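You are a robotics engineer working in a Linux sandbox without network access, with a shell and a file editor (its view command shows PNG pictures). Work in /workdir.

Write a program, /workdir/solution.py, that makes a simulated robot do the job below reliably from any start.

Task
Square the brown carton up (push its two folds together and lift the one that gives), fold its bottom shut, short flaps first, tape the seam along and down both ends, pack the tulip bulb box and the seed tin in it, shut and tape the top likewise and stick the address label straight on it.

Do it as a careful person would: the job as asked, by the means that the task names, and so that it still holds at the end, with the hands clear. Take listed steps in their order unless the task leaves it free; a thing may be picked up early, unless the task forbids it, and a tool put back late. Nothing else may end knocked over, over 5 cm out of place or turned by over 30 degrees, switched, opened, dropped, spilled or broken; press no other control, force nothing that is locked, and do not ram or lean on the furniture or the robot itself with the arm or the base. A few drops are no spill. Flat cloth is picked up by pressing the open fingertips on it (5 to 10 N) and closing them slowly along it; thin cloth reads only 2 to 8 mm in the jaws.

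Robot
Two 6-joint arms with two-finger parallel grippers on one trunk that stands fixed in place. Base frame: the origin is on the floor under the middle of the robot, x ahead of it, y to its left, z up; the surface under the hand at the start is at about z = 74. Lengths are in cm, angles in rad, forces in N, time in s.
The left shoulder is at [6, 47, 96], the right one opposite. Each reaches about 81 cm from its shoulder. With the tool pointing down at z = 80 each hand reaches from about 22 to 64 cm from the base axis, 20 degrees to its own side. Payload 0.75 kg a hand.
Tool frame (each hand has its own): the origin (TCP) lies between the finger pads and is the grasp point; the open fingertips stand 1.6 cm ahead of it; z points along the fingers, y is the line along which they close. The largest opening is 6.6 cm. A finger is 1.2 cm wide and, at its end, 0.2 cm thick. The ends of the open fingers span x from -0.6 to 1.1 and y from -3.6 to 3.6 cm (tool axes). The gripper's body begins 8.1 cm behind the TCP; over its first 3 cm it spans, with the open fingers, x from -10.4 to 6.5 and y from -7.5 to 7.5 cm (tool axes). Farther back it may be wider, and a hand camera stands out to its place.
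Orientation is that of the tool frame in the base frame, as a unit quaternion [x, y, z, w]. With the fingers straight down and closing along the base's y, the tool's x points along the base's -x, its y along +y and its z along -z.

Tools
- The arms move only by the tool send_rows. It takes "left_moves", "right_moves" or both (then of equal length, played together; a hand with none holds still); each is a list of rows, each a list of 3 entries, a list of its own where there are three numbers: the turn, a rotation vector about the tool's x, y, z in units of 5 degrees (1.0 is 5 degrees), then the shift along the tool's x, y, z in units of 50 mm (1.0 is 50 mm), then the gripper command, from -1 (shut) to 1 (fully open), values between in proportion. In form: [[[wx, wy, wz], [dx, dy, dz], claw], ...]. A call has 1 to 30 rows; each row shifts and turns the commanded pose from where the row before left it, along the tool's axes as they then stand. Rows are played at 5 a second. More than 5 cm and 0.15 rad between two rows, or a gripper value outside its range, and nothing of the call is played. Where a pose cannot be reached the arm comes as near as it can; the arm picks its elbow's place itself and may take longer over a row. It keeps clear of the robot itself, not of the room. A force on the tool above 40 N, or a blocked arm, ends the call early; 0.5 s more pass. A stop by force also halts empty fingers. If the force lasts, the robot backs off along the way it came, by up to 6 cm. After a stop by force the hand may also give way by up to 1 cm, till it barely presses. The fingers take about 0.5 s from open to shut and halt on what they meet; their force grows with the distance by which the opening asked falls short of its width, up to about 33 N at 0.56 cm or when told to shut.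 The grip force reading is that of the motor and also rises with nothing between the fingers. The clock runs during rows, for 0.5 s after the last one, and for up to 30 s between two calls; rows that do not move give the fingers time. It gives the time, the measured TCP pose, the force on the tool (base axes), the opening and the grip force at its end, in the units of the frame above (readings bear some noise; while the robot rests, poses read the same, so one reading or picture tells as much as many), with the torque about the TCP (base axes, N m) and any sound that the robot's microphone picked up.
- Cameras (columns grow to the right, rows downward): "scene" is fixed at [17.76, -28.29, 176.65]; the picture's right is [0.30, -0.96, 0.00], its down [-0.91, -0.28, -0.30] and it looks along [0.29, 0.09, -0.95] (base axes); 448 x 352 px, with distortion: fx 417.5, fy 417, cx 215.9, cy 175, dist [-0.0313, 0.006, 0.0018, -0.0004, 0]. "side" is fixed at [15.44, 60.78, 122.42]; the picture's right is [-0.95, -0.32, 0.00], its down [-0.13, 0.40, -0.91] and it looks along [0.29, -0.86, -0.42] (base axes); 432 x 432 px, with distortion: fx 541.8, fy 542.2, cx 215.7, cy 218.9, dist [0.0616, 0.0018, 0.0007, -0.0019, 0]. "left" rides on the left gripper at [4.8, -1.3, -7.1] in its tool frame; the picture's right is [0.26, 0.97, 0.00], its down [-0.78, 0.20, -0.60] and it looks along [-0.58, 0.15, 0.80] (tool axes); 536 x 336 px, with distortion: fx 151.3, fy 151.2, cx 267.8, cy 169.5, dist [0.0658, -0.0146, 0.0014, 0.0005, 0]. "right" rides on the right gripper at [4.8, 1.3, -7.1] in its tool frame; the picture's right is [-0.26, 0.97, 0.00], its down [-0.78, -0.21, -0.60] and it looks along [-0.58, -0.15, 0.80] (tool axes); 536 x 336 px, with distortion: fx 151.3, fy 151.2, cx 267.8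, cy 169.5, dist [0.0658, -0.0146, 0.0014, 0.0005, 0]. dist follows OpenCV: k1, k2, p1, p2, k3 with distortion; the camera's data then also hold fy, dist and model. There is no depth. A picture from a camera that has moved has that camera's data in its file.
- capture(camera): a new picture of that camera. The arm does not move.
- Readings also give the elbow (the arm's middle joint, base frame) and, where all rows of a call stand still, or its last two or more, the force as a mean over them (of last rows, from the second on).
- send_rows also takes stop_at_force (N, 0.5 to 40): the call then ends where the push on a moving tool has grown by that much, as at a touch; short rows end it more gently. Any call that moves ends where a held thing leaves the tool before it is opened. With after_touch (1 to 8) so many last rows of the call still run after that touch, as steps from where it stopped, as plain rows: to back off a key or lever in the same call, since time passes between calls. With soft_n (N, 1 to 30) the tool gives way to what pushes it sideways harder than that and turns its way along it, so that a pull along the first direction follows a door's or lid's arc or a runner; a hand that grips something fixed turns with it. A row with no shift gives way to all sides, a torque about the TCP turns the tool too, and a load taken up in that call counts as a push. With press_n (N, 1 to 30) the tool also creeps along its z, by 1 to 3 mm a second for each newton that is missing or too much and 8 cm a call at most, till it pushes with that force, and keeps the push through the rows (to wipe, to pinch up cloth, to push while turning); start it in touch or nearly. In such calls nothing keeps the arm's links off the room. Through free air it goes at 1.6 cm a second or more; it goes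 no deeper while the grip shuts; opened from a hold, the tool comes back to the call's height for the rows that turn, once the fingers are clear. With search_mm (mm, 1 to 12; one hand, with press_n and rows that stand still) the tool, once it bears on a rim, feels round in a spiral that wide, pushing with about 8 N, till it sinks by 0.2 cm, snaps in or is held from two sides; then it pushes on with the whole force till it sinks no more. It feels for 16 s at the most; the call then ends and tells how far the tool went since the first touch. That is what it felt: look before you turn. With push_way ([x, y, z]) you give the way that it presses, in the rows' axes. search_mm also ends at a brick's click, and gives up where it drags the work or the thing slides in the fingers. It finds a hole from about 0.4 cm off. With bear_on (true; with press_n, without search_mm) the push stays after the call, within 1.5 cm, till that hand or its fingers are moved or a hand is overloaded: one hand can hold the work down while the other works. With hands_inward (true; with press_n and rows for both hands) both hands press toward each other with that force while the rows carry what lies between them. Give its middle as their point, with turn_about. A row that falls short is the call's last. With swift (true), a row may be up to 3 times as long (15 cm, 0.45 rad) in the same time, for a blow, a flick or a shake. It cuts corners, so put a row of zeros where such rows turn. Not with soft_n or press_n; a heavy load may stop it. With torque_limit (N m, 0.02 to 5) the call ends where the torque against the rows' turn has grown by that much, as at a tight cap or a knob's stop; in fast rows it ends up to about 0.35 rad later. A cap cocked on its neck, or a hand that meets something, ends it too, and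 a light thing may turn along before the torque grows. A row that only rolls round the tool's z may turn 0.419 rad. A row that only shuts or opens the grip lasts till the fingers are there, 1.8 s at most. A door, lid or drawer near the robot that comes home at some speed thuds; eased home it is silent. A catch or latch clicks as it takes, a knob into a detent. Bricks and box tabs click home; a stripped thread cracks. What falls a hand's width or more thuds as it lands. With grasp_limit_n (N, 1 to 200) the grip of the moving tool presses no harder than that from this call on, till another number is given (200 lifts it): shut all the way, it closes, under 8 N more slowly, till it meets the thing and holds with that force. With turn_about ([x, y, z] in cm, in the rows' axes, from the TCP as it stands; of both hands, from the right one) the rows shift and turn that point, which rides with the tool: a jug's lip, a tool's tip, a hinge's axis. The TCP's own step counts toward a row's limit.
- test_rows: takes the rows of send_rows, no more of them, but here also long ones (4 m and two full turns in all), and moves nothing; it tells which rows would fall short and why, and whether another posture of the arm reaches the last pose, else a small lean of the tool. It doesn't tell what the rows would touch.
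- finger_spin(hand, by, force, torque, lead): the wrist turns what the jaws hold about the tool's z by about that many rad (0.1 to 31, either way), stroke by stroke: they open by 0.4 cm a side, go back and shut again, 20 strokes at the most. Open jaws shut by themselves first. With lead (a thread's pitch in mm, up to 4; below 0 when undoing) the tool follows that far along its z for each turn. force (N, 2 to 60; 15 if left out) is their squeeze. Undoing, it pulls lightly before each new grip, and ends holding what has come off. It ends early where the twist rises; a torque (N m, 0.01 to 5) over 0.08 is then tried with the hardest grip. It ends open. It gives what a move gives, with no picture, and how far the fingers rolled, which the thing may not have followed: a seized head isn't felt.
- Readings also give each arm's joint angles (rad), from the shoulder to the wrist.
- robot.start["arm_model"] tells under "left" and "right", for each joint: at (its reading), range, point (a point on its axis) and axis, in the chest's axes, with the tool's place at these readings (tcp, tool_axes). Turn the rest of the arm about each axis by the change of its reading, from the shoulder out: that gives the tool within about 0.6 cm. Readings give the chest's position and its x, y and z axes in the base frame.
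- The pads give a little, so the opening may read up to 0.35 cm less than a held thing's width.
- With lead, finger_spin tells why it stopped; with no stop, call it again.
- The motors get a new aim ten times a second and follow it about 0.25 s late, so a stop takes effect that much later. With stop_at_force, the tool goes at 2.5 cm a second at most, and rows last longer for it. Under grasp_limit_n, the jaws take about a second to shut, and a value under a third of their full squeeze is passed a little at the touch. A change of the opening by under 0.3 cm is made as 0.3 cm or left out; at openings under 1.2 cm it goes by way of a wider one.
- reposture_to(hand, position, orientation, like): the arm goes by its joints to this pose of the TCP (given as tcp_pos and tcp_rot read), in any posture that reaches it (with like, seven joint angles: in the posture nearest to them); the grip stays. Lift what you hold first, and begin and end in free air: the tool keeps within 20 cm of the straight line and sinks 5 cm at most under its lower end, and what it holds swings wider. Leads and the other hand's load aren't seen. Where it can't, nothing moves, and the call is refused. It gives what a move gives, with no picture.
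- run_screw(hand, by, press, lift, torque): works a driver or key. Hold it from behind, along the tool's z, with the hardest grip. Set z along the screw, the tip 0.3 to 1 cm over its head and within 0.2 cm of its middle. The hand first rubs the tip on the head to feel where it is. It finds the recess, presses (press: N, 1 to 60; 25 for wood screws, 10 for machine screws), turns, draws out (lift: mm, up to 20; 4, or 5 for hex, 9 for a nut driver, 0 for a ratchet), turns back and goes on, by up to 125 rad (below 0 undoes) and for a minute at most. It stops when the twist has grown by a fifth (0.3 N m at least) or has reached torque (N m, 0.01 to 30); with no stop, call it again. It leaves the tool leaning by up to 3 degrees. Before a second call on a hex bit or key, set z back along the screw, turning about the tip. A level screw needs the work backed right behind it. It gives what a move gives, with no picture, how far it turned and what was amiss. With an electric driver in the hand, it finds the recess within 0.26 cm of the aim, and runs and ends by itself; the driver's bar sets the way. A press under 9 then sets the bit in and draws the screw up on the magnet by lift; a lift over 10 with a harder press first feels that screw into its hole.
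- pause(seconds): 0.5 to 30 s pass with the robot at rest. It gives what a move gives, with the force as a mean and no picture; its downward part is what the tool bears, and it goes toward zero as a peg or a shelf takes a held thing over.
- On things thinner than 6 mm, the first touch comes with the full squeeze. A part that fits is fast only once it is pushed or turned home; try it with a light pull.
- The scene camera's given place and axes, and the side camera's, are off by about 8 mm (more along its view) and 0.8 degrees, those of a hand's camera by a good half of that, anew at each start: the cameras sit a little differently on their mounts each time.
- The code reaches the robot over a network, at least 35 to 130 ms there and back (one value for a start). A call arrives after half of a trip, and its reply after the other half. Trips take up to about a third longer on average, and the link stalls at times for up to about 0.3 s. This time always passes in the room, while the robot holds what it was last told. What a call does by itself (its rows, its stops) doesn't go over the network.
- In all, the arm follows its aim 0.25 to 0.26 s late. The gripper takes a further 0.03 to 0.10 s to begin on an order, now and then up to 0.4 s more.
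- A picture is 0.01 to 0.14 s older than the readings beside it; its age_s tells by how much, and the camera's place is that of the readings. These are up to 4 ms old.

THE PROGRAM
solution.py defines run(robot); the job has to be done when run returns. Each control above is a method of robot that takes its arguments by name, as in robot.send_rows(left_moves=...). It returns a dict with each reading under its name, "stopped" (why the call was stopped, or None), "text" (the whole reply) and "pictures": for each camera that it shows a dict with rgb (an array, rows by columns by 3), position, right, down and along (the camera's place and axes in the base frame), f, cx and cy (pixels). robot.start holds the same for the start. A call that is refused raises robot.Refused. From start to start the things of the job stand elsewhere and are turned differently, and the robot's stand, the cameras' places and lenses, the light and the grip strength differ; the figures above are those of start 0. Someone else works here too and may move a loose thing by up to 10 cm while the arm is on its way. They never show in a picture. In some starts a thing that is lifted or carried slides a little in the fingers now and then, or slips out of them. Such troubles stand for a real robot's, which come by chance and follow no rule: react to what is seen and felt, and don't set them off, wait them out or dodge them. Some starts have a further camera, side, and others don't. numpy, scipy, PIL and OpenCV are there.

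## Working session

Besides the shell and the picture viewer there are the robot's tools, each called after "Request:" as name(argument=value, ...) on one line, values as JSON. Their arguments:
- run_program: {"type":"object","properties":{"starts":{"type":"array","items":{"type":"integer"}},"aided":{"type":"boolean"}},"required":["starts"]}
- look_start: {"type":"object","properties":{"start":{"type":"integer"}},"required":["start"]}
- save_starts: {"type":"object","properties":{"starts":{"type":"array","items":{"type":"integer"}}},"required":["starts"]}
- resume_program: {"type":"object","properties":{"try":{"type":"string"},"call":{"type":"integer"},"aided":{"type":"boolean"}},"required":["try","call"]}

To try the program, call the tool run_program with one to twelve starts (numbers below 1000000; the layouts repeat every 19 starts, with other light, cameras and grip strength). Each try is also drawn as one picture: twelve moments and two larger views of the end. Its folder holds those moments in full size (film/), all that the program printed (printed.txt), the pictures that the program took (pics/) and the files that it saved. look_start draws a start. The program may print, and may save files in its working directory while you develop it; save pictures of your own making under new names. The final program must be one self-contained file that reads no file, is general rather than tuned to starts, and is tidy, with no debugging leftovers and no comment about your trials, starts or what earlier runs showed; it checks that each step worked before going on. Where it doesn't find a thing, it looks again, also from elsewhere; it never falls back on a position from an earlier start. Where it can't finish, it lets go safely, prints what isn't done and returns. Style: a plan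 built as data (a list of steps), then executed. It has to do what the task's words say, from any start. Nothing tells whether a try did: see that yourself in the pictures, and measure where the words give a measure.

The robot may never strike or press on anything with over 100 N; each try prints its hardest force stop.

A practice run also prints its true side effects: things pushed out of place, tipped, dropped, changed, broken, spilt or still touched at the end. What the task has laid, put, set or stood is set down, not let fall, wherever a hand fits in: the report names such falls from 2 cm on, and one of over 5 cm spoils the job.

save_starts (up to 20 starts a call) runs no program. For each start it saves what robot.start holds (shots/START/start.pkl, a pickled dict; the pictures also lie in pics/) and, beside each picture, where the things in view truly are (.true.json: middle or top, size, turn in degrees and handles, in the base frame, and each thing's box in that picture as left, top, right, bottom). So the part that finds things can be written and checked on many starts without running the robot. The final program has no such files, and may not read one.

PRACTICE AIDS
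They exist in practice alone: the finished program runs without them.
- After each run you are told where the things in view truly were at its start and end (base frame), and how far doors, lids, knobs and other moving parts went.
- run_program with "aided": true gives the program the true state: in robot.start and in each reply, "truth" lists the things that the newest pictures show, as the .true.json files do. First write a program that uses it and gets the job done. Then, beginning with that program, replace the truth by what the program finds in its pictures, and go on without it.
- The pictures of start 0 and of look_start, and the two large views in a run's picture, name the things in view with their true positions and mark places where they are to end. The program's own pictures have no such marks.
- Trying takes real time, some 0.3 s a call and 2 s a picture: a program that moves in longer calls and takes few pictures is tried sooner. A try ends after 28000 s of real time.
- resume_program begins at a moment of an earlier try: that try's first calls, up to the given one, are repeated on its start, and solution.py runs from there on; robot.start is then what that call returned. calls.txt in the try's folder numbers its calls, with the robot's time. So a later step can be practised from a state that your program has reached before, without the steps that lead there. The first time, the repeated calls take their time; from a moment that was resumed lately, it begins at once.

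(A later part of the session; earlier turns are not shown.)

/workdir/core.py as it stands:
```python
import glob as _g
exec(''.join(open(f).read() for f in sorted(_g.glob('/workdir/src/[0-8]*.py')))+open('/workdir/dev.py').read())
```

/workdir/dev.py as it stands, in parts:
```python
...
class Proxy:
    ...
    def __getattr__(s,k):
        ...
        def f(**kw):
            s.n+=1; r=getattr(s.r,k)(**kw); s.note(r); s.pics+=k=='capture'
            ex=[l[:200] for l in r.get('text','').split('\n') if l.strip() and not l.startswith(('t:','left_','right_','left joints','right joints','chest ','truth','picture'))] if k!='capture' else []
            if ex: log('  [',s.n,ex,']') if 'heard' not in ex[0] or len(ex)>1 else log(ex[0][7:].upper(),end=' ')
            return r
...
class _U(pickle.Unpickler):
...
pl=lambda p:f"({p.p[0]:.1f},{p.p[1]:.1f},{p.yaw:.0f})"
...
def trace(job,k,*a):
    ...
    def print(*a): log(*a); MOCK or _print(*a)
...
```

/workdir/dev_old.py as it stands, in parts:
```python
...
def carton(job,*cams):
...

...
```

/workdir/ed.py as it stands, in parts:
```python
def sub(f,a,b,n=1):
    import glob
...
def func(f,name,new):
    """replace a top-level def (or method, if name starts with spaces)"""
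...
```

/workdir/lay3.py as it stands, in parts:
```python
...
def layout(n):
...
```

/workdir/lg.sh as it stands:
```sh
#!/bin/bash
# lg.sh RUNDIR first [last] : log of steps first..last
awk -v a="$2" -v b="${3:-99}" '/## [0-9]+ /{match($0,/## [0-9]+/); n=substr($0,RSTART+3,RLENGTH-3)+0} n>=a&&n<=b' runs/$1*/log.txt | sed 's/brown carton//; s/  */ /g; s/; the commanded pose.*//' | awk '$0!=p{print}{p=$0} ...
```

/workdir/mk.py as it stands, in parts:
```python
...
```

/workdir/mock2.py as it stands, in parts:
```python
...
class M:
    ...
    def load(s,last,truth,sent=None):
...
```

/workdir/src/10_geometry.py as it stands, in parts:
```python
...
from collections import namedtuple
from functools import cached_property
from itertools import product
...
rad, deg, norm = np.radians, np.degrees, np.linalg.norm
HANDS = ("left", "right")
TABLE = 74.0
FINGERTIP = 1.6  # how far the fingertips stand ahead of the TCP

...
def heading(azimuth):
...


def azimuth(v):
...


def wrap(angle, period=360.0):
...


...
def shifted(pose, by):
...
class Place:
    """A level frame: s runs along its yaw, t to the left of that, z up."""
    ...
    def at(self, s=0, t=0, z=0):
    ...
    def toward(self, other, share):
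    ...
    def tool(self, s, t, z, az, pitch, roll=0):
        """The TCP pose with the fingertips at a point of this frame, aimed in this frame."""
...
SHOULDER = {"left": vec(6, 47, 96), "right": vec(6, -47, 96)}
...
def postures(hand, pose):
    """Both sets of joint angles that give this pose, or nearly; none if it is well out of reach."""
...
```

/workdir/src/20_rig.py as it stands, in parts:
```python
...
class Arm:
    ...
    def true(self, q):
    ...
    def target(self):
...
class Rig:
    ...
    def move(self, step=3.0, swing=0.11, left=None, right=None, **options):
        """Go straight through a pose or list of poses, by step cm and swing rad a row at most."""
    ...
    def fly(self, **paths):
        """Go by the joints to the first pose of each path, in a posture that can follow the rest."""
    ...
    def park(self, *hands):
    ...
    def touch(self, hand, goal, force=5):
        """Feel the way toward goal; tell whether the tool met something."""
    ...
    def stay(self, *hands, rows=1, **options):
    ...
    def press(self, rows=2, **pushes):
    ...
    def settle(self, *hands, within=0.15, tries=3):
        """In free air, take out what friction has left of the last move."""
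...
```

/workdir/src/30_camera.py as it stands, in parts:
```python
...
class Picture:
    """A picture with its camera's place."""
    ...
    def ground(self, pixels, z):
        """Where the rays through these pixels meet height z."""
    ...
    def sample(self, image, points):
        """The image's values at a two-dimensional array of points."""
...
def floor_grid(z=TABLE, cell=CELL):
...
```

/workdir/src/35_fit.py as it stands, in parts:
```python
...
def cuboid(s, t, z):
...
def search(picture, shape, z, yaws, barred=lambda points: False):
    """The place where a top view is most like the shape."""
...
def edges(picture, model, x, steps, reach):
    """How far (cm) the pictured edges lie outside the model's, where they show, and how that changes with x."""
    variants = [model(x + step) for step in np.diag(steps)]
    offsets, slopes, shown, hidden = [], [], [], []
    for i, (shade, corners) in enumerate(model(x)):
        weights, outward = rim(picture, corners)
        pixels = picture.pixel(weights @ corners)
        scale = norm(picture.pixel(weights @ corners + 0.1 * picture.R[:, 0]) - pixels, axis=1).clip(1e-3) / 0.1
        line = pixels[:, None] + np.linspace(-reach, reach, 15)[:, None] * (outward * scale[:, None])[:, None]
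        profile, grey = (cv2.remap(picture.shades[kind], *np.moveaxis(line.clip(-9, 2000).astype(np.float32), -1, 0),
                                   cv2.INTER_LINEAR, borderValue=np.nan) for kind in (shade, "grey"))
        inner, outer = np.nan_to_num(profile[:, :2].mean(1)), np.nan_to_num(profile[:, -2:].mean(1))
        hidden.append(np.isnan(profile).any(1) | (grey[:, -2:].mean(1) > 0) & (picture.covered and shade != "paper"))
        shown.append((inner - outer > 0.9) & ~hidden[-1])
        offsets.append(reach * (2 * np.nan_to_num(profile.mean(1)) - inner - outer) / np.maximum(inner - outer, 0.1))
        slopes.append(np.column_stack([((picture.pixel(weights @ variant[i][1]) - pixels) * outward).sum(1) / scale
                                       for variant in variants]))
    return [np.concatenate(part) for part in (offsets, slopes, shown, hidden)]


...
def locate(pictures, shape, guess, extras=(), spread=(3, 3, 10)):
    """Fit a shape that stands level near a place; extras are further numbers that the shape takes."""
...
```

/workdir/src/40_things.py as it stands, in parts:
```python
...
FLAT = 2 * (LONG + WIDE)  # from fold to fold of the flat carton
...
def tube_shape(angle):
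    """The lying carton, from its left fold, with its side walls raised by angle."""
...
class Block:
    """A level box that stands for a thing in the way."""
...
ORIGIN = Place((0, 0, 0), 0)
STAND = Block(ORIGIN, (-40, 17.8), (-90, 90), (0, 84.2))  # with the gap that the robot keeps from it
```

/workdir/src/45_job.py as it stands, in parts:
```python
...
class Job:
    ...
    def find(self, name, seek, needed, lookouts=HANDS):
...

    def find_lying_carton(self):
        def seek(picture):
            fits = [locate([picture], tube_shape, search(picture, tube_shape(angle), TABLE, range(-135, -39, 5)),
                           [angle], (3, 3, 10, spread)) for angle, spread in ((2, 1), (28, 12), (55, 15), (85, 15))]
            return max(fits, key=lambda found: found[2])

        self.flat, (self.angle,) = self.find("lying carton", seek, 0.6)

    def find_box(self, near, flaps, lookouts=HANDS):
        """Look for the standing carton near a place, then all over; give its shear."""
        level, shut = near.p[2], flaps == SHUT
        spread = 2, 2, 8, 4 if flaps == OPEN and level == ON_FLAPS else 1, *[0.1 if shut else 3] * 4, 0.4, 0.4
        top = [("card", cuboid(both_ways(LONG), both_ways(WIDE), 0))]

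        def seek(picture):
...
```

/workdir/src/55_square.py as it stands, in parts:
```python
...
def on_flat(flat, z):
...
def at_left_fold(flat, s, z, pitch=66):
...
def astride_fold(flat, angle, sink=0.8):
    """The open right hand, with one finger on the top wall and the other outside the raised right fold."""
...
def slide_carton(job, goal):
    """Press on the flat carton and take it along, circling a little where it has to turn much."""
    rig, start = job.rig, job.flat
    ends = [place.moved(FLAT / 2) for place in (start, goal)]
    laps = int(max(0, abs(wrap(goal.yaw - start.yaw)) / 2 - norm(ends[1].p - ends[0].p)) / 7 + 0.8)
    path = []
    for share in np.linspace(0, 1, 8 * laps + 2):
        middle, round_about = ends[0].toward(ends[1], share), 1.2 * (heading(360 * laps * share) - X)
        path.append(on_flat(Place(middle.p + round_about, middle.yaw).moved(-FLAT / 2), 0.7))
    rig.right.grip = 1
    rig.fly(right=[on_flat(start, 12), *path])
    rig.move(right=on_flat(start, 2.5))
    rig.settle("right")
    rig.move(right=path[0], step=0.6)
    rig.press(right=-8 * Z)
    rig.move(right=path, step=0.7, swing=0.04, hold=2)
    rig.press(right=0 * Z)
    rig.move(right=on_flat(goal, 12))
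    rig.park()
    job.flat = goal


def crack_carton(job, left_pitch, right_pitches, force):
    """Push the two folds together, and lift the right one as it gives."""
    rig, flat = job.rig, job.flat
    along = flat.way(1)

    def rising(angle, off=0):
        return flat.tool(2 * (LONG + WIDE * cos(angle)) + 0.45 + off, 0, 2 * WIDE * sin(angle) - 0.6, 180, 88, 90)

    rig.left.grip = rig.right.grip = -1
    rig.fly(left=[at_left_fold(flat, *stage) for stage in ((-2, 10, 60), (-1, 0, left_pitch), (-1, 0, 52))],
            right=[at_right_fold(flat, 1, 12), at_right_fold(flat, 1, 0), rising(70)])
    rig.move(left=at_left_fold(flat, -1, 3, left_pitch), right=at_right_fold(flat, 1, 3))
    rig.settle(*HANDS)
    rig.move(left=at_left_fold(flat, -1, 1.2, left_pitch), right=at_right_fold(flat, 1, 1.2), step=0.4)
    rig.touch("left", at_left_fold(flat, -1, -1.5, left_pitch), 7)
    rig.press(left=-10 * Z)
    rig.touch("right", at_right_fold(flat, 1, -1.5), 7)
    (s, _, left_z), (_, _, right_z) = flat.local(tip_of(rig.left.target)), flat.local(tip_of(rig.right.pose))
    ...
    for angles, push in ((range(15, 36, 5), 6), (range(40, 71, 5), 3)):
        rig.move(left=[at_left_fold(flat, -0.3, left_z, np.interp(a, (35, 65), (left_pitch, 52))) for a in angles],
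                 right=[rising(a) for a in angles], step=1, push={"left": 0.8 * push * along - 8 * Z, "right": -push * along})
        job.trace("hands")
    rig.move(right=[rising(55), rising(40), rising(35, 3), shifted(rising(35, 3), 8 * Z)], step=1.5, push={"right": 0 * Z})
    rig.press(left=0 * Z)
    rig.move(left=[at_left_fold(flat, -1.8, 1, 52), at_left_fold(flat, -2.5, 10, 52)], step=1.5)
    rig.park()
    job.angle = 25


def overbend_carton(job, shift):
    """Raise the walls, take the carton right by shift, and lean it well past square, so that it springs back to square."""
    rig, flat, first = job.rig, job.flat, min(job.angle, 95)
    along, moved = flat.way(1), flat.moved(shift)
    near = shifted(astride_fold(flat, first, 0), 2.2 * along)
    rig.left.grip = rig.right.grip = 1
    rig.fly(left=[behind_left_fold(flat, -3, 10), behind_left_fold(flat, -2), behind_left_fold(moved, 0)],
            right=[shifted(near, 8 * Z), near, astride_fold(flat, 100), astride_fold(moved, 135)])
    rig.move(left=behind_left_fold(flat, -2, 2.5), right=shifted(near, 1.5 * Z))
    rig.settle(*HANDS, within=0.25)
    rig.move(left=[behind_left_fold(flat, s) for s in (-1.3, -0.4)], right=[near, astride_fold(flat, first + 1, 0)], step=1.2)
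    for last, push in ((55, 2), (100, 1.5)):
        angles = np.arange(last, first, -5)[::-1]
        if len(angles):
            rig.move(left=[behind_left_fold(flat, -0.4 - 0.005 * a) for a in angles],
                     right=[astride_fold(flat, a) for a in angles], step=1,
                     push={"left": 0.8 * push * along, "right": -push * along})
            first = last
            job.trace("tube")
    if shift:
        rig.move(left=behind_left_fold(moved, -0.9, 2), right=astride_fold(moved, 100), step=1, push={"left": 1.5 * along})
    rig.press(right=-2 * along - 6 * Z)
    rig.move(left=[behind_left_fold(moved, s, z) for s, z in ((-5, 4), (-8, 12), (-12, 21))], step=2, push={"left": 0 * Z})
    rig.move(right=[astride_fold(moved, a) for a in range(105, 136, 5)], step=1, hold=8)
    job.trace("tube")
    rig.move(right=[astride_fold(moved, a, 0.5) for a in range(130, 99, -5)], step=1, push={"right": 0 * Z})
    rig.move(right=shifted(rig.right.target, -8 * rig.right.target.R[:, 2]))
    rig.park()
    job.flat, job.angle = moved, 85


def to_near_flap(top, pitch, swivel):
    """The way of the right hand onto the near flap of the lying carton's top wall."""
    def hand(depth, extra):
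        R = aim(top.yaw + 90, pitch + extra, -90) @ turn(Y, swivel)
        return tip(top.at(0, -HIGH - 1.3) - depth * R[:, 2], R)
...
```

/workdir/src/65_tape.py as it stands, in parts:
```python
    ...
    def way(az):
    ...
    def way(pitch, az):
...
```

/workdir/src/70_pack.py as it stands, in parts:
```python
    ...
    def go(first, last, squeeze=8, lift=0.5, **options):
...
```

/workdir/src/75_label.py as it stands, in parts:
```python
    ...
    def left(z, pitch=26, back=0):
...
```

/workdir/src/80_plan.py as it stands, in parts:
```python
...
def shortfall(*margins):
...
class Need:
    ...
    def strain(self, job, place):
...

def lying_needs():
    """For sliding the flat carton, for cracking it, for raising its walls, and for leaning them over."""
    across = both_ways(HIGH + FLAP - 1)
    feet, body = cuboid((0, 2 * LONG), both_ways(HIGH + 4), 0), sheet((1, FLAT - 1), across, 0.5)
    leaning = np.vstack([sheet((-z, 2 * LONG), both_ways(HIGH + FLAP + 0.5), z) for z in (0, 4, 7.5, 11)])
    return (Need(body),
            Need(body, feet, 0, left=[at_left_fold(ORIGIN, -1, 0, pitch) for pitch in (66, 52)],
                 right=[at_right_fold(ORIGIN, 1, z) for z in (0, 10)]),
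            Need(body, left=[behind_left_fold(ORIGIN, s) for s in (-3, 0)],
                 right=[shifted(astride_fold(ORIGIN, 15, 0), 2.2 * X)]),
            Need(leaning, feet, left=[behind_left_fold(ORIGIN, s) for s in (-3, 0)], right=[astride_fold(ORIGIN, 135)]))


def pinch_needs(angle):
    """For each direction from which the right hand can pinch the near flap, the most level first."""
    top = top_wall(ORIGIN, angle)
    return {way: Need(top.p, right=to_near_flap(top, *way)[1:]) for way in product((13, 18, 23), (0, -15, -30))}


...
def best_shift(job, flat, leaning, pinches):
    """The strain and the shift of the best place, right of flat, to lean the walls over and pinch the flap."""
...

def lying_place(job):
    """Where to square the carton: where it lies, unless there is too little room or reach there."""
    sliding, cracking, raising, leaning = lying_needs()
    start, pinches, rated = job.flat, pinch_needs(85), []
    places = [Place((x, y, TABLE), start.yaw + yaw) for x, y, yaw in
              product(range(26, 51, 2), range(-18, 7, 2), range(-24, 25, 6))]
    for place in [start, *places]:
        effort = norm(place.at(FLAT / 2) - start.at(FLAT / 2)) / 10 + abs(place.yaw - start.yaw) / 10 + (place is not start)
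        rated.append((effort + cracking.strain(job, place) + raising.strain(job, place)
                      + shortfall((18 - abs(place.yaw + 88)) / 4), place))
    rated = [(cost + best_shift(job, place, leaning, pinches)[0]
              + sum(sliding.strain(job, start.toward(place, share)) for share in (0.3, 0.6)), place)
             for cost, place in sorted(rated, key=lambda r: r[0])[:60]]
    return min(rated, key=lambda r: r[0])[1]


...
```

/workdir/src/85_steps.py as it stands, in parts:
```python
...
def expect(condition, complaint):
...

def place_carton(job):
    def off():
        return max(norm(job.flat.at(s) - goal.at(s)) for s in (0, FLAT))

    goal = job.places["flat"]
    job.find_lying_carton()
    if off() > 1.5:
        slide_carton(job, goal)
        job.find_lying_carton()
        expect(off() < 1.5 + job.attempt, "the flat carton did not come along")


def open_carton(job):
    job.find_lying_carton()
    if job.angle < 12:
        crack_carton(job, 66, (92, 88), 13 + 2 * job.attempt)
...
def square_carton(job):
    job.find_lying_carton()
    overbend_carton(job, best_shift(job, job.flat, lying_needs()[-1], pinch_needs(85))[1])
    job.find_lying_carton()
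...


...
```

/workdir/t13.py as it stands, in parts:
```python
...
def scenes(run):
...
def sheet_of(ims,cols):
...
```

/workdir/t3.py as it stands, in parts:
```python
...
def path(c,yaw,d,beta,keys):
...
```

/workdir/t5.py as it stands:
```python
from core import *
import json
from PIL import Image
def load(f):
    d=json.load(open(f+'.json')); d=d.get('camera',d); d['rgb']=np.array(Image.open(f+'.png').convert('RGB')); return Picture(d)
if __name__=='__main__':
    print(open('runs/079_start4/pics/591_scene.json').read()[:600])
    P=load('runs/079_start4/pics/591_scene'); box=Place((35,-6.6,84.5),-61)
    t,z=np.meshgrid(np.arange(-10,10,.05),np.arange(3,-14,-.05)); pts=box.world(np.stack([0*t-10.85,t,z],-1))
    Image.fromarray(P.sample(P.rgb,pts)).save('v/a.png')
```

```bash
cd /workdir; cat > t14.py <<'E'
from t13 import *
ims=[]
for run in ('082_start13',):
    P=scenes(run)[3]; print(P.p)
    g=floor_grid(cell=0.25); ims.append(Image.fromarray(P.sample(P.rgb,g)))
    ims.append(Image.fromarray(P.rgb).resize((540,424)).crop((0,124,540,424)))
    box=[('x',cuboid((0,17),(-60,60),(74,83)))]
for n in (11,2):
    s,T,L=layout(n); P=Picture(s['pictures']['scene']); ims.append(Image.fromarray(P.sample(P.rgb,g)))
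sheet_of(ims,2)
E
python3 t14.py
```

```text
[-14.77   4.16 206.94]
```

View /workdir/v/a.png

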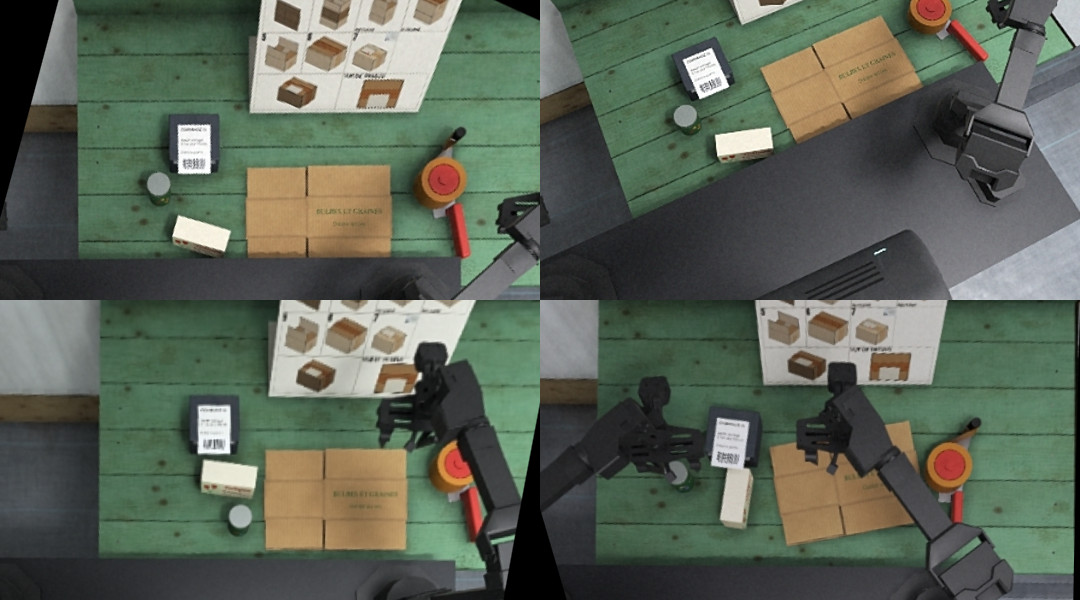

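```bash
cd /workdir; cat > /tmp/p.py <<'E'
import sys; sys.path.insert(0,'/workdir')
from ed import *
sub('35','''        hidden.append(np.isnan(profile).any(1) | (grey[:, -2:].mean(1) > 0) & (picture.covered and shade != "paper"))''',
'''        screened = picture.covered | (picture.ground(pixels, STAND_TOP)[:, 0] < STAND_FRONT + reach + 0.5)
        hidden.append(np.isnan(profile).any(1) | (grey[:, -2:].mean(1) > 0) & screened & (shade != "paper"))''')
sub('10','''FINGERTIP = 1.6''','''STAND_FRONT, STAND_TOP = 17.8, 84.2  # of the robot's own stand, with the gap that the robot keeps from it
FINGERTIP = 1.6''')
sub('40','''STAND = Block(ORIGIN, (-40, 17.8), (-90, 90), (0, 84.2))  # with the gap that the robot keeps from it''','''STAND = Block(ORIGIN, (-40, STAND_FRONT), (-90, 90), (0, STAND_TOP))''')
func('55','behind_left_fold','''
def behind_left_fold(flat, s, z=0, angle=0):
    """The open left hand as a stop: on the table while the wall is a wedge, flatter once the wall is steep."""
    steep = np.interp(angle, (55, 85), (0, 1))
    return flat.tool(s, 0, z + 0.6 + 1.1 * steep, 0, 42 - 10 * steep)
''')
func('55','overbend_carton','''
def overbend_carton(job, shift):
    """Raise the walls, take the carton right by shift, and lean it well past square, so that it springs back to square."""
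    rig, flat, first = job.rig, job.flat, min(job.angle, 95)
    along, moved = flat.way(1), flat.moved(shift)
    near = shifted(astride_fold(flat, first, 0), 2.2 * along)
    rig.left.grip = rig.right.grip = 1
    rig.fly(left=[behind_left_fold(flat, -3, 9, first), behind_left_fold(flat, -2, 0, first), behind_left_fold(moved, 0, 0, 100)],
            right=[shifted(near, 8 * Z), near, astride_fold(flat, 100), astride_fold(moved, 135)])
    rig.move(left=behind_left_fold(flat, -1.8, 1.5, first), right=shifted(near, 1.5 * Z))
    rig.settle(*HANDS, within=0.25)
    rig.move(left=behind_left_fold(flat, -1.5, 0, first), right=near, step=0.8, push={"left": -4 * (first < 55) * Z})
    rig.move(left=behind_left_fold(flat, -0.4, 0, first), right=astride_fold(flat, first + 1, 0), step=1.2)
    job.trace("tube")
    for last, push, down in ((55, 2, 4), (100, 1.5, 0)):
        angles = np.arange(last, first, -5)[::-1]
        if len(angles):
            rig.move(left=[behind_left_fold(flat, -0.4 - 0.005 * a, 0, a) for a in angles],
                     right=[astride_fold(flat, a) for a in angles], step=1,
                     push={"left": 0.8 * push * along - down * Z, "right": -push * along})
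            first = last
            job.trace("tube")
    if shift:
        rig.move(left=behind_left_fold(moved, -0.9, 0.3, 100), right=astride_fold(moved, 100), step=1, push={"left": 1.5 * along})
    rig.press(right=-2 * along - 6 * Z)
    rig.move(left=[behind_left_fold(moved, s, z, 100) for s, z in ((-5, 2.5), (-8, 10), (-12, 19))], step=2, push={"left": 0 * Z})
    rig.move(right=[astride_fold(moved, a) for a in (105, 110, 115, 120, 125)], step=1)
    rig.touch("right", astride_fold(moved, 136), 9)
    rig.stay("right", rows=12)
    job.trace("tube")
    rig.move(right=[astride_fold(moved, a, 0.5) for a in range(125, 99, -5)], step=1, push={"right": 0 * Z})
    rig.move(right=shifted(rig.right.target, -8 * rig.right.target.R[:, 2]))
    rig.park()
    job.flat, job.angle = moved, 85
''')
sub('55','''        middle, round_about = ends[0].toward(ends[1], share), 1.2 * (heading(360 * laps * share) - X)
        path.append(on_flat(Place(middle.p + round_about, middle.yaw).moved(-FLAT / 2), 0.7))''',
'''        middle, round_about = ends[0].toward(ends[1], share), 1.2 * (heading(360 * laps * share) - X)
        twist = 0.6 * wrap(middle.yaw - start.yaw)  # the fingertips slip round by some of their turn
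        path.append(on_flat(Place(middle.p + round_about, middle.yaw + twist).moved(-FLAT / 2), 0.7))''')
sub('55','''    rig.move(right=on_flat(goal, 12))
''','''    rig.move(right=shifted(path[-1], 11 * Z))
''')
func('80','lying_place','''
def lying_strain(job, flat):
    """How ill suited a place is for squaring the carton."""
    _, cracking, raising, leaning = lying_needs()
    return (cracking.strain(job, flat) + raising.strain(job, flat) + shortfall((18 - abs(flat.yaw + 88)) / 4)
            + best_shift(job, flat, leaning, pinch_needs(85))[0])


def lying_place(job):
    """Where to square the carton: where it lies, unless there is too little room or reach there."""
    sliding, cracking, raising, _ = lying_needs()
    start = job.flat

    def effort(place):
        return norm(place.at(FLAT / 2) - start.at(FLAT / 2)) / 10 + abs(place.yaw - start.yaw) / 8 + (place is not start)

    places = [start] + [Place((x, y, TABLE), start.yaw + yaw) for x, y, yaw in
                        product(range(26, 51, 2), range(-18, 7, 2), range(-24, 25, 6))]
    places.sort(key=lambda place: effort(place) + cracking.strain(job, place) + raising.strain(job, place)
                + shortfall((18 - abs(place.yaw + 88)) / 4))
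    return min(places[:60], key=lambda place: effort(place) + lying_strain(job, place)
               + sum(sliding.strain(job, start.toward(place, share)) for share in (0.3, 0.6)))
''')
sub('80','def lying_needs():','@cache\ndef lying_needs():')
sub('80','def pinch_needs(angle):','@cache\ndef pinch_needs(angle):')
sub('10','from functools import cached_property','from functools import cache, cached_property')
func('85','place_carton','''
def place_carton(job):
    def off():
        return max(norm(job.flat.at(s) - goal.at(s)) for s in (0, FLAT))

    def good():
        return off() < 1.5 or off() < 4 and lying_strain(job, job.flat) < lying_strain(job, goal) + 1 + 2 * job.attempt

    goal = job.places["flat"]
    job.find_lying_carton()
    if not good():
        slide_carton(job, goal)
        job.find_lying_carton()
        expect(good(), "the flat carton did not come along")
''')
sub('dev.py',"not l.startswith(('t:',","'stops so far' not in l and not l.startswith(('t:',")
E
python3 /tmp/p.py; python3 -V; cat > t14.py <<'E'
from t13 import *
for run in ('082_start13','082_start0'):
  for P in scenes(run)[2:]:
    P.covered=False; tr=None
    try:
        import json; T=json.load(open(f'runs/{run}/pics/'+P.name[:-4]+'.true.json')); T=T if isinstance(T,list) else T.get('things',T); tr=[t for t in T if t['name']=='brown carton'][0]
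    except Exception as e: pass
    fits=[locate([P], tube_shape, search(P, tube_shape(angle), TABLE, range(-135, -39, 5)),[angle], (3, 3, 10, spread)) for angle, spread in ((2, 1), (28, 12), (55, 15), (85, 15))]
    print(P.name,[(pl(p),x.round(),round(m,2)) for p,x,m in fits],tr and (tr['centre'],tr['yaw']))
E
python3 t14.py; ./lg.sh 082_start13 4 | grep see
```

```text
Python 3.13.15
037_scene.png [('(30.2,-11.0,-89)', array([1.]), np.float64(0.93)), ('(26.0,-11.1,-89)', array([42.]), np.float64(0.85)), ('(25.9,-11.1,-89)', array([43.]), np.float64(0.86)), ('(23.9,-18.9,-89)', array([84.]), np.float64(0.64))] None
068_scene.png [('(30.2,-11.0,-89)', array([1.]), np.float64(0.95)), ('(26.1,-11.1,-90)', array([42.]), np.float64(0.85)), ('(26.0,-11.1,-89)', array([43.]), np.float64(0.85)), ('(23.9,-18.9,-89)', array([84.]), np.float64(0.64))] None
091_scene.png [('(30.2,-11.0,-89)', array([1.]), np.float64(0.92)), ('(26.0,-11.1,-89)', array([43.]), np.float64(0.83)), ('(25.9,-11.1,-89)', array([43.]), np.float64(0.85)), ('(23.9,-18.9,-89)', array([84.]), np.float64(0.64))] None
112_scene.png [('(30.2,-11.0,-89)', array([1.]), np.float64(0.93)), ('(26.0,-11.1,-89)', array([43.]), np.float64(0.84)), ('(25.9,-11.1,-89)', array([43.]), np.float64(0.85)), ('(23.9,-18.9,-89)', array([84.]), np.float64(0.64))] None
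129_scene.png [('(30.7,-11.7,-82)', array([2.]), np.float64(0.92)), ('(26.4,-12.3,-82)', array([48.]), np.float64(0.84)), ('(26.3,-12.4,-82)', array([48.]), np.float64(0.84)), ('(25.7,-19.7,-82)', array([85.]), np.float64(0.61))] None
133_scene.png [('(30.7,-11.7,-82)', array([2.]), np.float64(0.92)), ('(26.4,-12.4,-82)', array([48.]), np.float64(0.84)), ('(26.3,-12.4,-82)', array([48.]), np.float64(0.84)), ('(25.7,-19.7,-82)', array([85.]), np.float64(0.61))] None
150_scene.png [('(31.2,-11.9,-76)', array([1.]), np.float64(0.92)), ('(31.2,-12.0,-76)', array([0.]), np.float64(0.94)), ('(26.8,-13.0,-77)', array([51.]), np.float64(0.75)), ('(27.0,-19.8,-77)', array([85.]), np.float64(0.56))] None
175_scene.png [('(31.7,-11.9,-76)', array([4.]), np.float64(0.49)), ('(31.2,-11.4,-76)', array([19.]), np.float64(0.87)), ('(31.2,-11.4,-76)', array([19.]), np.float64(0.87)), ('(29.2,-19.8,-77)', array([84.]), np.float64(0.51))] None
197_scene.png [('(32.4,-14.9,-73)', array([2.]), np.float64(0.35)), ('(31.9,-13.5,-73)', array([36.]), np.float64(0.37)), ('(33.5,-18.7,-73)', array([75.]), np.float64(0.62)), ('(34.0,-20.4,-73)', array([82.]), np.float64(0.86))] None
037_scene.png [('(44.2,-11.3,-94)', array([2.]), np.float64(0.99)), ('(44.2,-11.3,-94)', array([2.]), np.float64(0.99)), ('(42.0,-11.3,-94)', array([24.]), np.float64(0.57)), ('(37.8,-22.0,-94)', array([84.]), np.float64(0.41))] None
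068_scene.png [('(44.2,-11.4,-94)', array([2.]), np.float64(0.99)), ('(44.2,-11.4,-94)', array([2.]), np.float64(0.99)), ('(42.2,-11.3,-94)', array([23.]), np.float64(0.59)), ('(37.8,-22.0,-94)', array([84.]), np.float64(0.41))] None
096_scene.png [('(44.2,-11.4,-94)', array([2.]), np.float64(0.98)), ('(44.2,-11.4,-94)', array([2.]), np.float64(0.98)), ('(42.0,-11.3,-94)', array([25.]), np.float64(0.57)), ('(37.8,-22.0,-94)', array([84.]), np.float64(0.41))] None
122_scene.png [('(44.2,-11.4,-94)', array([2.]), np.float64(0.99)), ('(44.2,-11.3,-94)', array([2.]), np.float64(0.99)), ('(42.0,-11.3,-94)', array([25.]), np.float64(0.57)), ('(37.8,-22.0,-94)', array([84.]), np.float64(0.41))] None
136_scene.png [('(40.6,-10.2,-94)', array([3.]), np.float64(0.98)), ('(40.6,-10.2,-94)', array([4.]), np.float64(0.95)), ('(38.9,-10.2,-94)', array([24.]), np.float64(0.55)), ('(34.9,-21.0,-94)', array([84.]), np.float64(0.42))] None
164_scene.png [('(40.6,-9.5,-94)', array([2.]), np.float64(0.6)), ('(40.6,-9.7,-95)', array([23.]), np.float64(0.99)), ('(40.6,-9.7,-95)', array([23.]), np.float64(0.99)), ('(36.5,-20.7,-95)', array([86.]), np.float64(0.41))] None
187_scene.png [('(41.3,8.2,-93)', array([2.]), np.float64(0.48)), ('(41.2,6.1,-94)', array([31.]), np.float64(0.99)), ('(41.2,6.1,-94)', array([31.]), np.float64(0.99)), ('(37.9,-5.5,-94)', array([84.]), np.float64(0.44))] None
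191_scene.png [('(41.3,8.2,-93)', array([2.]), np.float64(0.47)), ('(41.2,6.1,-94)', array([31.]), np.float64(0.99)), ('(41.2,6.1,-94)', array([31.]), np.float64(0.99)), ('(37.9,-5.5,-94)', array([84.]), np.float64(0.44))] None
 see lying carton (33.5,-11.1,-90) [1.1] m=0.64 #94 | c=[ 30. -29.3 74.6] yaw=-90 ez=0.00 a=[1. 0. 0.]
 see lying carton (30.7,-11.7,-82) [1.] m=0.80 #109 | c=[ 32.8 -29.9 74.6] yaw=-83 ez=0.00 a=[0.99 0.13 0. ]
 see lying carton (30.7,-11.8,-82) [1.] m=0.81 #113 | c=[ 32.8 -29.9 74.6] yaw=-83 ez=0.00 a=[0.99 0.13 0. ]
 see lying carton (31.2,-12.0,-76) [0.4] m=0.91 #128 | c=[ 34.9 -29.7 74.6] yaw=-77 ez=0.00 a=[0.98 0.22 0. ]
 see lying carton (31.2,-12.0,-76) [0.4] m=0.91 #128 | c=[ 34.9 -29.7 74.6] yaw=-77 ez=0.00 a=[0.98 0.22 0. ]
 see lying carton (31.3,-11.4,-76) [18.5] m=0.82 #150 | c=[ 34.8 -28.8 77.1] yaw=-78 ez=0.00 a=[0.98 0.21 0. ]
 see lying carton (31.3,-11.4,-76) [18.5] m=0.82 #150 | c=[ 34.8 -28.8 77.1] yaw=-78 ez=0.00 a=[0.98 0.21 0. ]
 see lying carton (34.0,-20.4,-73) [82.5] m=0.86 #170 | c=[ 36.9 -31.8 81.8] yaw=-74 ez=0.00 a=[0.96 0.28 0. ]
```

```bash
cd /workdir; cat > /tmp/p.py <<'E'
import sys; sys.path.insert(0,'/workdir')
from ed import *
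func('45','    find_lying_carton','''
    def find_lying_carton(self):
        """From one side, raised walls can look like a shifted carton; so a fit near the last place counts for more."""
        guesses = ((2, 1), (28, 12), (55, 15), (85, 15))[:1 if self.angle < 8 else None]

        def merit(found):
            return found[2] - (0.03 * min(norm(found[0].p - self.flat.p), 5) if self.flat else 0)

        def seek(picture):
            return max((locate([picture], tube_shape, search(picture, tube_shape(angle), TABLE, range(-135, -39, 5)),
                               [angle], (3, 3, 10, spread)) for angle, spread in guesses), key=merit)

        self.flat, (self.angle,) = self.find("lying carton", seek, 0.6)
''')
sub('55','''    rig.left.grip = rig.right.grip = -1
    rig.fly(left=[at_left_fold(flat, *stage)''','''    job.angle = 25
    rig.left.grip = rig.right.grip = -1
    rig.fly(left=[at_left_fold(flat, *stage)''')
sub('55','''    rig.park()
    job.angle = 25
''','''    rig.park()
''')
E
python3 /tmp/p.py; cat > e.py <<'E'
TRACE={'tube','box','gun','label'}
def run(robot):
    go(robot)
E
python3 mk.py e.py 0 13 7 | cut -c1-200
```

```text
0 calls 406 rows 3069 8s {'10.return_gun r jump room': -0.45, '16.return_gun r jump room': -0.45}
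13 calls 69 rows 502 3s {'5.crack_carton l feeder': -0.1} Trouble with 'square the carton up': the left hand cannot work at [30. -6. 85.] Trouble with 'square the carton up': the left hand cannot work
7 calls 394 rows 2919 8s {'7.stand_carton r stand': 0.2, '15.fold_far_flap l feeder': 0.4, '15.fold_near_flap l feeder': 0.4, '15.shift_hold l feeder': 0.4}
```

```bash
cd /workdir; cat > /tmp/q.py <<'E'
import sys; sys.path.insert(0,'/workdir')
from core import *
for x,y,yaw in ((31,-12,-76),(30,-11,-89),(40,-10,-94),(36,-5,-70),(34,-2,-80),(40,-8,-72)):
    f=Place((x,y,74),yaw); print(x,y,yaw,'radial',round(azimuth(f.p-SHOULDER['left'])))
    for z in (0.6,3,9):
        print('  ',z,[ (postures('left',f.tool(-1,0,z,0,p))or[[0]*6])[0][3:5].round(2).tolist() for p in (28,32,37,42,47)])
E
python3 /tmp/q.py
```

```text
31 -12 -76 radial -67
   0.6 [[-2.72, 0.51], [-2.64, 0.4], [-2.46, 0.28], [-1.99, 0.17], [-1.07, 0.16]]
   3 [[-2.69, 0.48], [-2.6, 0.37], [-2.35, 0.25], [-1.75, 0.16], [-0.86, 0.19]]
   9 [[-2.57, 0.38], [-2.38, 0.28], [-1.88, 0.18], [-1.04, 0.18], [-0.53, 0.28]]
30 -11 -89 radial -68
   0.6 [[-2.23, 0.61], [-2.12, 0.53], [-1.91, 0.43], [-1.61, 0.37], [-1.22, 0.35]]
   3 [[-2.19, 0.59], [-2.06, 0.51], [-1.83, 0.42], [-1.5, 0.37], [-1.11, 0.37]]
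   9 [[-2.03, 0.53], [-1.86, 0.46], [-1.56, 0.41], [-1.2, 0.4], [-0.87, 0.44]]
40 -10 -94 radial -59
   0.6 [[-1.66, 0.72], [-1.53, 0.67], [-1.35, 0.63], [-1.14, 0.62], [-0.92, 0.64]]
   3 [[-1.63, 0.71], [-1.49, 0.67], [-1.3, 0.64], [-1.09, 0.64], [-0.89, 0.66]]
   9 [[-1.52, 0.71], [-1.37, 0.69], [-1.18, 0.68], [-0.98, 0.69], [-0.79, 0.74]]
36 -5 -70 radial -60
   0.6 [[-2.74, 0.62], [-2.69, 0.51], [-2.58, 0.38], [-2.35, 0.25], [-1.78, 0.16]]
   3 [[-2.72, 0.58], [-2.65, 0.48], [-2.51, 0.34], [-2.21, 0.22], [-1.49, 0.16]]
   9 [[-2.62, 0.47], [-2.5, 0.37], [-2.21, 0.25], [-1.58, 0.18], [-0.83, 0.22]]
34 -2 -80 radial -60
   0.6 [[-2.43, 0.74], [-2.37, 0.64], [-2.26, 0.52], [-2.07, 0.41], [-1.76, 0.32]]
   3 [[-2.39, 0.7], [-2.32, 0.61], [-2.18, 0.49], [-1.96, 0.39], [-1.61, 0.32]]
   9 [[-2.27, 0.61], [-2.15, 0.52], [-1.93, 0.42], [-1.6, 0.35], [-1.19, 0.34]]
40 -8 -72 radial -58
   0.6 [[-2.49, 0.52], [-2.38, 0.42], [-2.13, 0.31], [-1.68, 0.24], [-1.06, 0.24]]
   3 [[-2.45, 0.49], [-2.32, 0.39], [-2.02, 0.29], [-1.51, 0.24], [-0.93, 0.27]]
   9 [[-2.29, 0.41], [-2.07, 0.33], [-1.62, 0.26], [-1.07, 0.27], [-0.66, 0.35]]
```

```bash
cd /workdir; cat > /tmp/p.py <<'E'
import sys; sys.path.insert(0,'/workdir')
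from ed import *
sub('55','0, 42 - 10 * steep)','0, 38 - 7 * steep)')
sub('55','behind_left_fold(flat, -3, 9, first)','behind_left_fold(flat, -3, 7, 90)')
E
python3 /tmp/p.py;  python3 mk.py e.py 13 2 11 17 | cut -c1-260
```

```text
13 calls 407 rows 3004 8s {'5.crack_carton l feeder': -0.1, '6.overbend_carton l room': -0.09, '6.overbend_carton l jump room': -1.37, '11.go l stand': -0.7, '11.turn_over l stand': -0.1, '17.shift_carton l stand': -0.5, '18.take_label l stand': 0.7}
2 calls 408 rows 2962 8s {'5.crack_carton r gun': 0.3, '5.crack_carton l feeder': -0.3, '7.stand_carton r stand': 0.2, '11.go l stand': -0.7, '11.turn_over l stand': -0.1, '17.shift_carton l stand': -0.5}
11 calls 86 rows 416 3s {'2.carry l feeder': 0.3} Trouble with 'stand the seed tin out of the way': the seed tin is still in the way Trouble with 'stand the seed tin out of the way': the seed tin is still in the way Trouble with 'stand the seed tin out of the 
17 calls 373 rows 2918 8s {'3.carry l stand': -0.0, '6.overbend_carton l feeder': -0.5, '10.return_gun r jump room': -0.52, '11.go l stand': -1.9, '11.go l feeder': 0.3, '11.turn_over l stand': -1.3, '11.turn_over l feeder': 0.6, '15.pin_short_flaps l feeder':
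```

Request:
run_program(starts=[0,7], aided=true)

```text
start 0: the program ran to its end; ended at 281 s after 173 calls; force stops 1, the hardest at 50 N; side effects: none; picture: runs/083_start0/film.png
truly, at the start (base frame, cm): brown carton middle [43.0, -22.6, 74.2], turned -95.0 degrees; tulip bulb box middle [40.0, 0.0, 77.5], turned 1.0 degrees; brown carton inside top [38.6, -22.2, 81.8], turned -95.0 degrees; seed tin middle [44.1, 11.4, 77.7], turned -57.0 degrees; address label middle [60.1, -1.1, 81.5], turned -90.0 degrees; brown carton back wall middle [41.8, -37.5, 75.1], turned to 178.0 degrees (shut 90.0, open 0.0); brown carton back bottom flap middle [32.9, -36.8, 75.1], turned to 0.0 degrees (shut 90.0, open 0.0); brown carton back top flap middle [50.7, -38.2, 75.1], turned to 0.0 degrees (shut 90.0, open 0.0); brown carton left bottom flap middle [34.8, -18.9, 74.8], turned to 0.0 degrees (shut 90.0, open 0.0); label feeder middle [62.7, -1.1, 77.7], turned -90.0 degrees; brown carton front bottom flap middle [34.2, -21.8, 74.2], turned to 0.0 degrees (shut 90.0, open 0.0); brown carton left wall middle [43.3, -19.6, 74.8], turned to 2.0 degrees (shut 90.0, open 0.0); brown carton front top flap middle [51.9, -23.3, 74.2], turned to 0.0 degrees (shut 90.0, open 0.0); brown carton left top flap middle [51.7, -20.3, 74.8], turned to 0.0 degrees (shut 90.0, open 0.0); red tape gun middle [49.5, -60.9, 76.9], turned -7.0 degrees
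truly, at the end (base frame, cm): tulip bulb box middle [47.9, 21.6, 77.5], turned 1.0 degrees; brown carton inside top [36.4, -3.7, 81.8], turned -95.0 degrees; seed tin middle [46.0, 14.2, 77.7], turned -49.0 degrees; address label middle [60.1, -1.1, 81.5], turned -90.0 degrees
truly, parts that move: brown carton back wall turns from 90 (shut) to 0 (open) degrees: 178 at the start, 109.1 to 178 on the way, 154.5 at the end; brown carton back bottom flap turns from 90 (shut) to 0 (open) degrees: 0 at the start, 0 to 0 on the way, 0 at the end; brown carton back top flap turns from 90 (shut) to 0 (open) degrees: 0 at the start, 0 to 0 on the way, 0 at the end; brown carton left bottom flap turns from 90 (shut) to 0 (open) degrees: 0 at the start, 0 to 0 on the way, 0 at the end; brown carton front bottom flap turns from 90 (shut) to 0 (open) degrees: 0 at the start, 0 to 0.1 on the way, 0.1 at the end; brown carton left wall turns from 90 (shut) to 0 (open) degrees: 2 at the start, 2 to 70.9 on the way, 25.5 at the end; brown carton front top flap turns from 90 (shut) to 0 (open) degrees: 0 at the start, 0 to 0.3 on the way, 0.3 at the end; brown carton left top flap turns from 90 (shut) to 0 (open) degrees: 0 at the start, 0 to 0 on the way, 0 at the end
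Trouble with 'square the carton up': the carton is not square
Trouble with 'square the carton up': stopped in row 2 (left hand): the force on the tool passed its limit at 50 N (the readings are from after the stop); the commanded pose is now the measured one
GAVE UP at 6

start 7: the program ran to its end; ended at 211 s after 138 calls; force stops 0; side effects: none; picture: runs/083_start7/film.png
truly, at the start (base frame, cm): brown carton middle [35.8, -10.6, 74.2], turned -88.0 degrees; tulip bulb box middle [29.3, 10.2, 77.5], turned 1.0 degrees; brown carton inside top [31.4, -10.8, 81.8], turned -88.0 degrees; seed tin middle [27.2, 18.5, 77.7], turned -98.0 degrees; address label middle [48.2, 11.4, 81.5], turned -112.0 degrees; label feeder middle [50.6, 10.4, 77.7], turned -112.0 degrees; brown carton left wall middle [35.7, -7.6, 74.8], turned to 2.0 degrees (shut 90.0, open 0.0); brown carton left bottom flap middle [27.2, -7.9, 74.8], turned to 0.0 degrees (shut 90.0, open 0.0); brown carton front bottom flap middle [26.9, -10.9, 74.2], turned to 0.0 degrees (shut 90.0, open 0.0); brown carton left top flap middle [44.2, -7.2, 74.8], turned to 0.0 degrees (shut 90.0, open 0.0); brown carton front top flap middle [44.7, -10.2, 74.2], turned to 0.0 degrees (shut 90.0, open 0.0); brown carton back wall middle [36.4, -25.6, 75.1], turned to 178.0 degrees (shut 90.0, open 0.0); brown carton back bottom flap middle [27.5, -25.9, 75.1], turned to 0.0 degrees (shut 90.0, open 0.0); brown carton back top flap middle [45.3, -25.2, 75.1], turned to 0.0 degrees (shut 90.0, open 0.0); leaflet middle [71.6, -12.0, 87.3], turned -90.0 degrees
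truly, at the end (base frame, cm): brown carton middle [34.4, -10.5, 74.2], turned -74.0 degrees; tulip bulb box middle [37.7, 30.2, 77.5], turned 1.0 degrees; brown carton inside top [30.1, -11.7, 81.8], turned -74.0 degrees; seed tin middle [52.2, 25.5, 77.7], turned -100.0 degrees; address label middle [48.2, 11.4, 81.5], turned -112.0 degrees; red tape gun middle [35.7, -49.0, 76.9], turned 19.0 degrees
truly, parts that move: brown carton left wall turns from 90 (shut) to 0 (open) degrees: 2 at the start, 2 to 2 on the way, 2 at the end; brown carton left bottom flap turns from 90 (shut) to 0 (open) degrees: 0 at the start, 0 to 0 on the way, 0 at the end; brown carton front bottom flap turns from 90 (shut) to 0 (open) degrees: 0 at the start, 0 to 0 on the way, 0 at the end; brown carton left top flap turns from 90 (shut) to 0 (open) degrees: 0 at the start, 0 to 0 on the way, 0 at the end; brown carton front top flap turns from 90 (shut) to 0 (open) degrees: 0 at the start, 0 to 0 on the way, 0 at the end; brown carton back wall turns from 90 (shut) to 0 (open) degrees: 178 at the start, 178 to 178 on the way, 178 at the end; brown carton back bottom flap turns from 90 (shut) to 0 (open) degrees: 0 at the start, 0 to 0 on the way, 0 at the end; brown carton back top flap turns from 90 (shut) to 0 (open) degrees: 0 at the start, 0 to 0 on the way, 0 at the end
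Trouble with 'slide the flat carton to where there is room': the flat carton did not come along
Trouble with 'push the folds together and lift one': the left hand cannot work at [31.  2. 85.]
Trouble with 'push the folds together and lift one': the left hand cannot work at [31.  2. 85.]
Trouble with 'push the folds together and lift one': the left hand cannot work at [31.  2. 85.]
Trouble with 'push the folds together and lift one': the left hand cannot work at [31.  2. 85.]
GAVE UP at 5
```

```bash
cd /workdir; ./lg.sh 083_start0 6; ./lg.sh 083_start7 1 5; cat sv.py fv.py
```

```text
## 6 square the carton up
 see lying carton (41.0,-9.5,-95) [22.3] m=0.99 #133 | 
 l tip [41.1 -9.1 74.6] err [0.79 0.71 0.14] [ 0.7 -0.6 -0. ] F [-6. 10. 10.] w 6.59
 r tip [ 38.1 -40.7 79. ] err [-0.17 -0.01 -0.22] [0.2 0.6 0.2] F [ 1. -1. -1.] w 6.59
 leftW=22 c=[ 39. -27.6 77.3] yaw=-96 ez=0.00 a=[ 0.99 -0.1 0. ]
 l tip [41.1 -8.8 74.6] err [0.83 0.37 0.1 ] [ 0.3 -0.6 0.3] F [4. 4. 8.] w 6.59
 r tip [ 38.6 -35.4 84.7] err [0.28 0.45 0.57] [ 1. -0.7 0.1] F [ 0. -1. -3.] w 6.59
 leftW=51 c=[ 39.6 -23.9 80.4] yaw=-95 ez=0.01 a=[ 1. -0.09 0. ]
 l tip [41.1 -8.6 75.7] err [ 2.77 2.03 -0.32] [-0.1 0. 2.5] F [ 6. 11. 2.] w 6.59
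 r tip [ 39.5 -25.7 87.3] err [ 1.99 -2.64 1.15] [ 0.5 -3.4 -0.8] F [ -8. -24. 20.] w 6.63
 leftW=69 c=[ 41.7 -19.5 82.3] yaw=-93 ez=0.07 a=[ 1. -0.06 0. ]
 l tip [41.8 -1.5 94.7] err [-0.17 0.3 -0.19] [-0. 0.8 0. ] F [ 4. -4. -2.] w 6.59
 r tip [ 39.7 -23.8 82.8] err [-0.39 0.16 -0.44] [-0.6 0.2 0.9] F [-4. -2. 2.] w 6.59
 leftW=32 c=[ 40.2 -10.4 78.5] yaw=-95 ez=0.00 a=[ 1. -0.09 0. ]
 see lying carton (41.9,7.2,-95) [26.] m=1.00 #158 | 
Trouble with 'square the carton up': the carton is not square
 see lying carton (41.9,7.2,-95) [26.] m=1.00 #162 | 
 [ 168 ['stopped in row 2 (left hand): the force on the tool passed its limit at 50 N (the readings are from after the stop)
Trouble with 'square the carton up': stopped in row 2 (left hand): the force on the tool passed its limit at 50 N (the readings are from after the stop)
GAVE UP at 6
## 1 find the things
 see label (48.6,11.3,-22) m=0.96 #57 err [ 0.4 -0.1] -0
 see tape gun (28.3,-53.1,18) m=0.79 #57 err [0.9 0.6] -1
 see lying carton (35.8,0.1,-88) [1.1] m=0.97 #57 | front err [0.5 0.1] 0.4
 see tulip bulb box (29.8,9.9,1) m=1.00 #57 err [ 0.5 -0.3] 0
 see seed tin (27.7,18.3,-0) m=1.00 #57 err [ 0.5 -0.2] 8
 places {'flat': '(32.0,0.0,-76)', 'on flaps': '(38.7,-12.0,-61)', 'upright': '(37.4,-5.3,-67)'} from (35.8,0.1,-88) leaflet [('(73.8,-17.9,90)', array([27., 11., 2.]))]
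== 2 call 57 t 84
## 2 stand the tulip bulb box out of the way
 see tulip bulb box (29.8,9.9,1) m=1.00 #57 err [ 0.5 -0.3] 0
 see tulip bulb box (29.7,10.0,1) m=1.00 #62 err [ 0.4 -0.2] 0
 l tip [29.8 9.9 79.2] err [-0.04 0.11 -0.27] [ 0.2 -0.3 0.1] F [-0. -0. 2.] w 5.08
 l tip [38. 30. 79.2] err [ 0.02 0.14 -0.07] [ 0.3 0.1 -0.5] F [1. 0. 1.] w 5.08
 see tulip bulb box (38.1,30.0,0) m=1.00 #73 err [ 0.4 -0.2] -1
== 3 call 73 t 117
## 3 stand the seed tin out of the way
 see seed tin (27.7,18.3,-0) m=1.00 #73 err [ 0.5 -0.2] 8
 see seed tin (27.5,18.4,-0) m=1.00 #78 err [ 0.3 -0.1] 8
 l tip [27.7 18.3 79.7] err [-0.11 0.11 -0.17] [ 0.4 -0.1 -0.4] F [-0. -1. 1.] w 5.44
 l tip [52. 26. 79.7] err [ 0.28 -0.17 0.41] [-0.5 -0.4 -0.1] F [ 1. -0. 0.] w 5.44
 see seed tin (52.4,25.3,-0) m=1.00 #92 err [ 0.2 -0.2] 10
== 4 call 92 t 145
## 4 slide the flat carton to where there is room
 see lying carton (35.8,0.1,-88) [1.2] m=0.96 #92 | front err [0.5 0.1] 0.4
 see lying carton (33.6,0.3,-79) [1.3] m=0.96 #107 | front err [0.4 0.1] 0.6
Trouble with 'slide the flat carton to where there is room': the flat carton did not come along
 see lying carton (33.6,0.2,-79) [1.3] m=0.97 #111 | front err [0.4 0. ] 0.5
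 see lying carton (31.9,-0.2,-74) [1.3] m=0.95 #123 | front err [0.4 0. ] -0.1
== 5 call 123 t 196
## 5 push the folds together and lift one
 see lying carton (31.9,-0.2,-74) [1.3] m=0.95 #123 | front err [0.4 0. ] -0.1
Trouble with 'push the folds together and lift one': the left hand cannot work at [31. 2. 85.]
 see lying carton (31.9,-0.2,-74) [0.9] m=0.96 #127 | front err [0.4 0. ] -0.1
Trouble with 'push the folds together and lift one': the left hand cannot work at [31. 2. 85.]
 see lying carton (31.9,-0.2,-74) [0.8] m=0.98 #131 | front err [0.4 0. ] -0.1
Trouble with 'push the folds together and lift one': the left hand cannot work at [31. 2. 85.]
 see lying carton (31.9,-0.2,-74) [0.8] m=0.97 #135 | front err [0.4 0. ] -0.1
Trouble with 'push the folds together and lift one': the left hand cannot work at [31. 2. 85.]
GAVE UP at 5
# sv.py RUN cols scale [filter regex] [first:last] -> v/a.png
import sys,glob,re
from tools_m import *
r=glob.glob(f'runs/{int(sys.argv[1]):03d}_*')[0]
F=[f for f in sorted(glob.glob(r+'/pics/*.png')) if '/000_' not in f and re.search(sys.argv[4] if len(sys.argv)>4 else '',f.split('/')[-1])]
if len(sys.argv)>5: F=eval('F['+sys.argv[5]+']')
print(len(F)); montage(F,'v/a.png',int(sys.argv[2]),float(sys.argv[3]))
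# fv.py RUN slice [x0 y0 x1 y1] [scale] : film frames -> v/a.png
import sys,glob
from PIL import Image,ImageDraw
r=glob.glob(f'runs/{int(sys.argv[1]):03d}_*')[0]; F=eval('sorted(glob.glob(r+"/film/*.png"))['+sys.argv[2]+']')
b=tuple(map(int,sys.argv[3:7])) if len(sys.argv)>6 else (150,60,520,330); k=float(sys.argv[7]) if len(sys.argv)>7 else 1
w,h=int((b[2]-b[0])*k),int((b[3]-b[1])*k); n=min(4,len(F)); im=Image.new('RGB',(w*n,h*((len(F)+n-1)//n)))
for i,f in enumerate(F):
    t=Image.open(f).crop(b).resize((w,h),Image.LANCZOS); ImageDraw.Draw(t).text((2,2),f.split('/')[-1],fill='yellow'); im.paste(t,(w*(i%n),h*(i//n)))
im.save('v/a.png')
```

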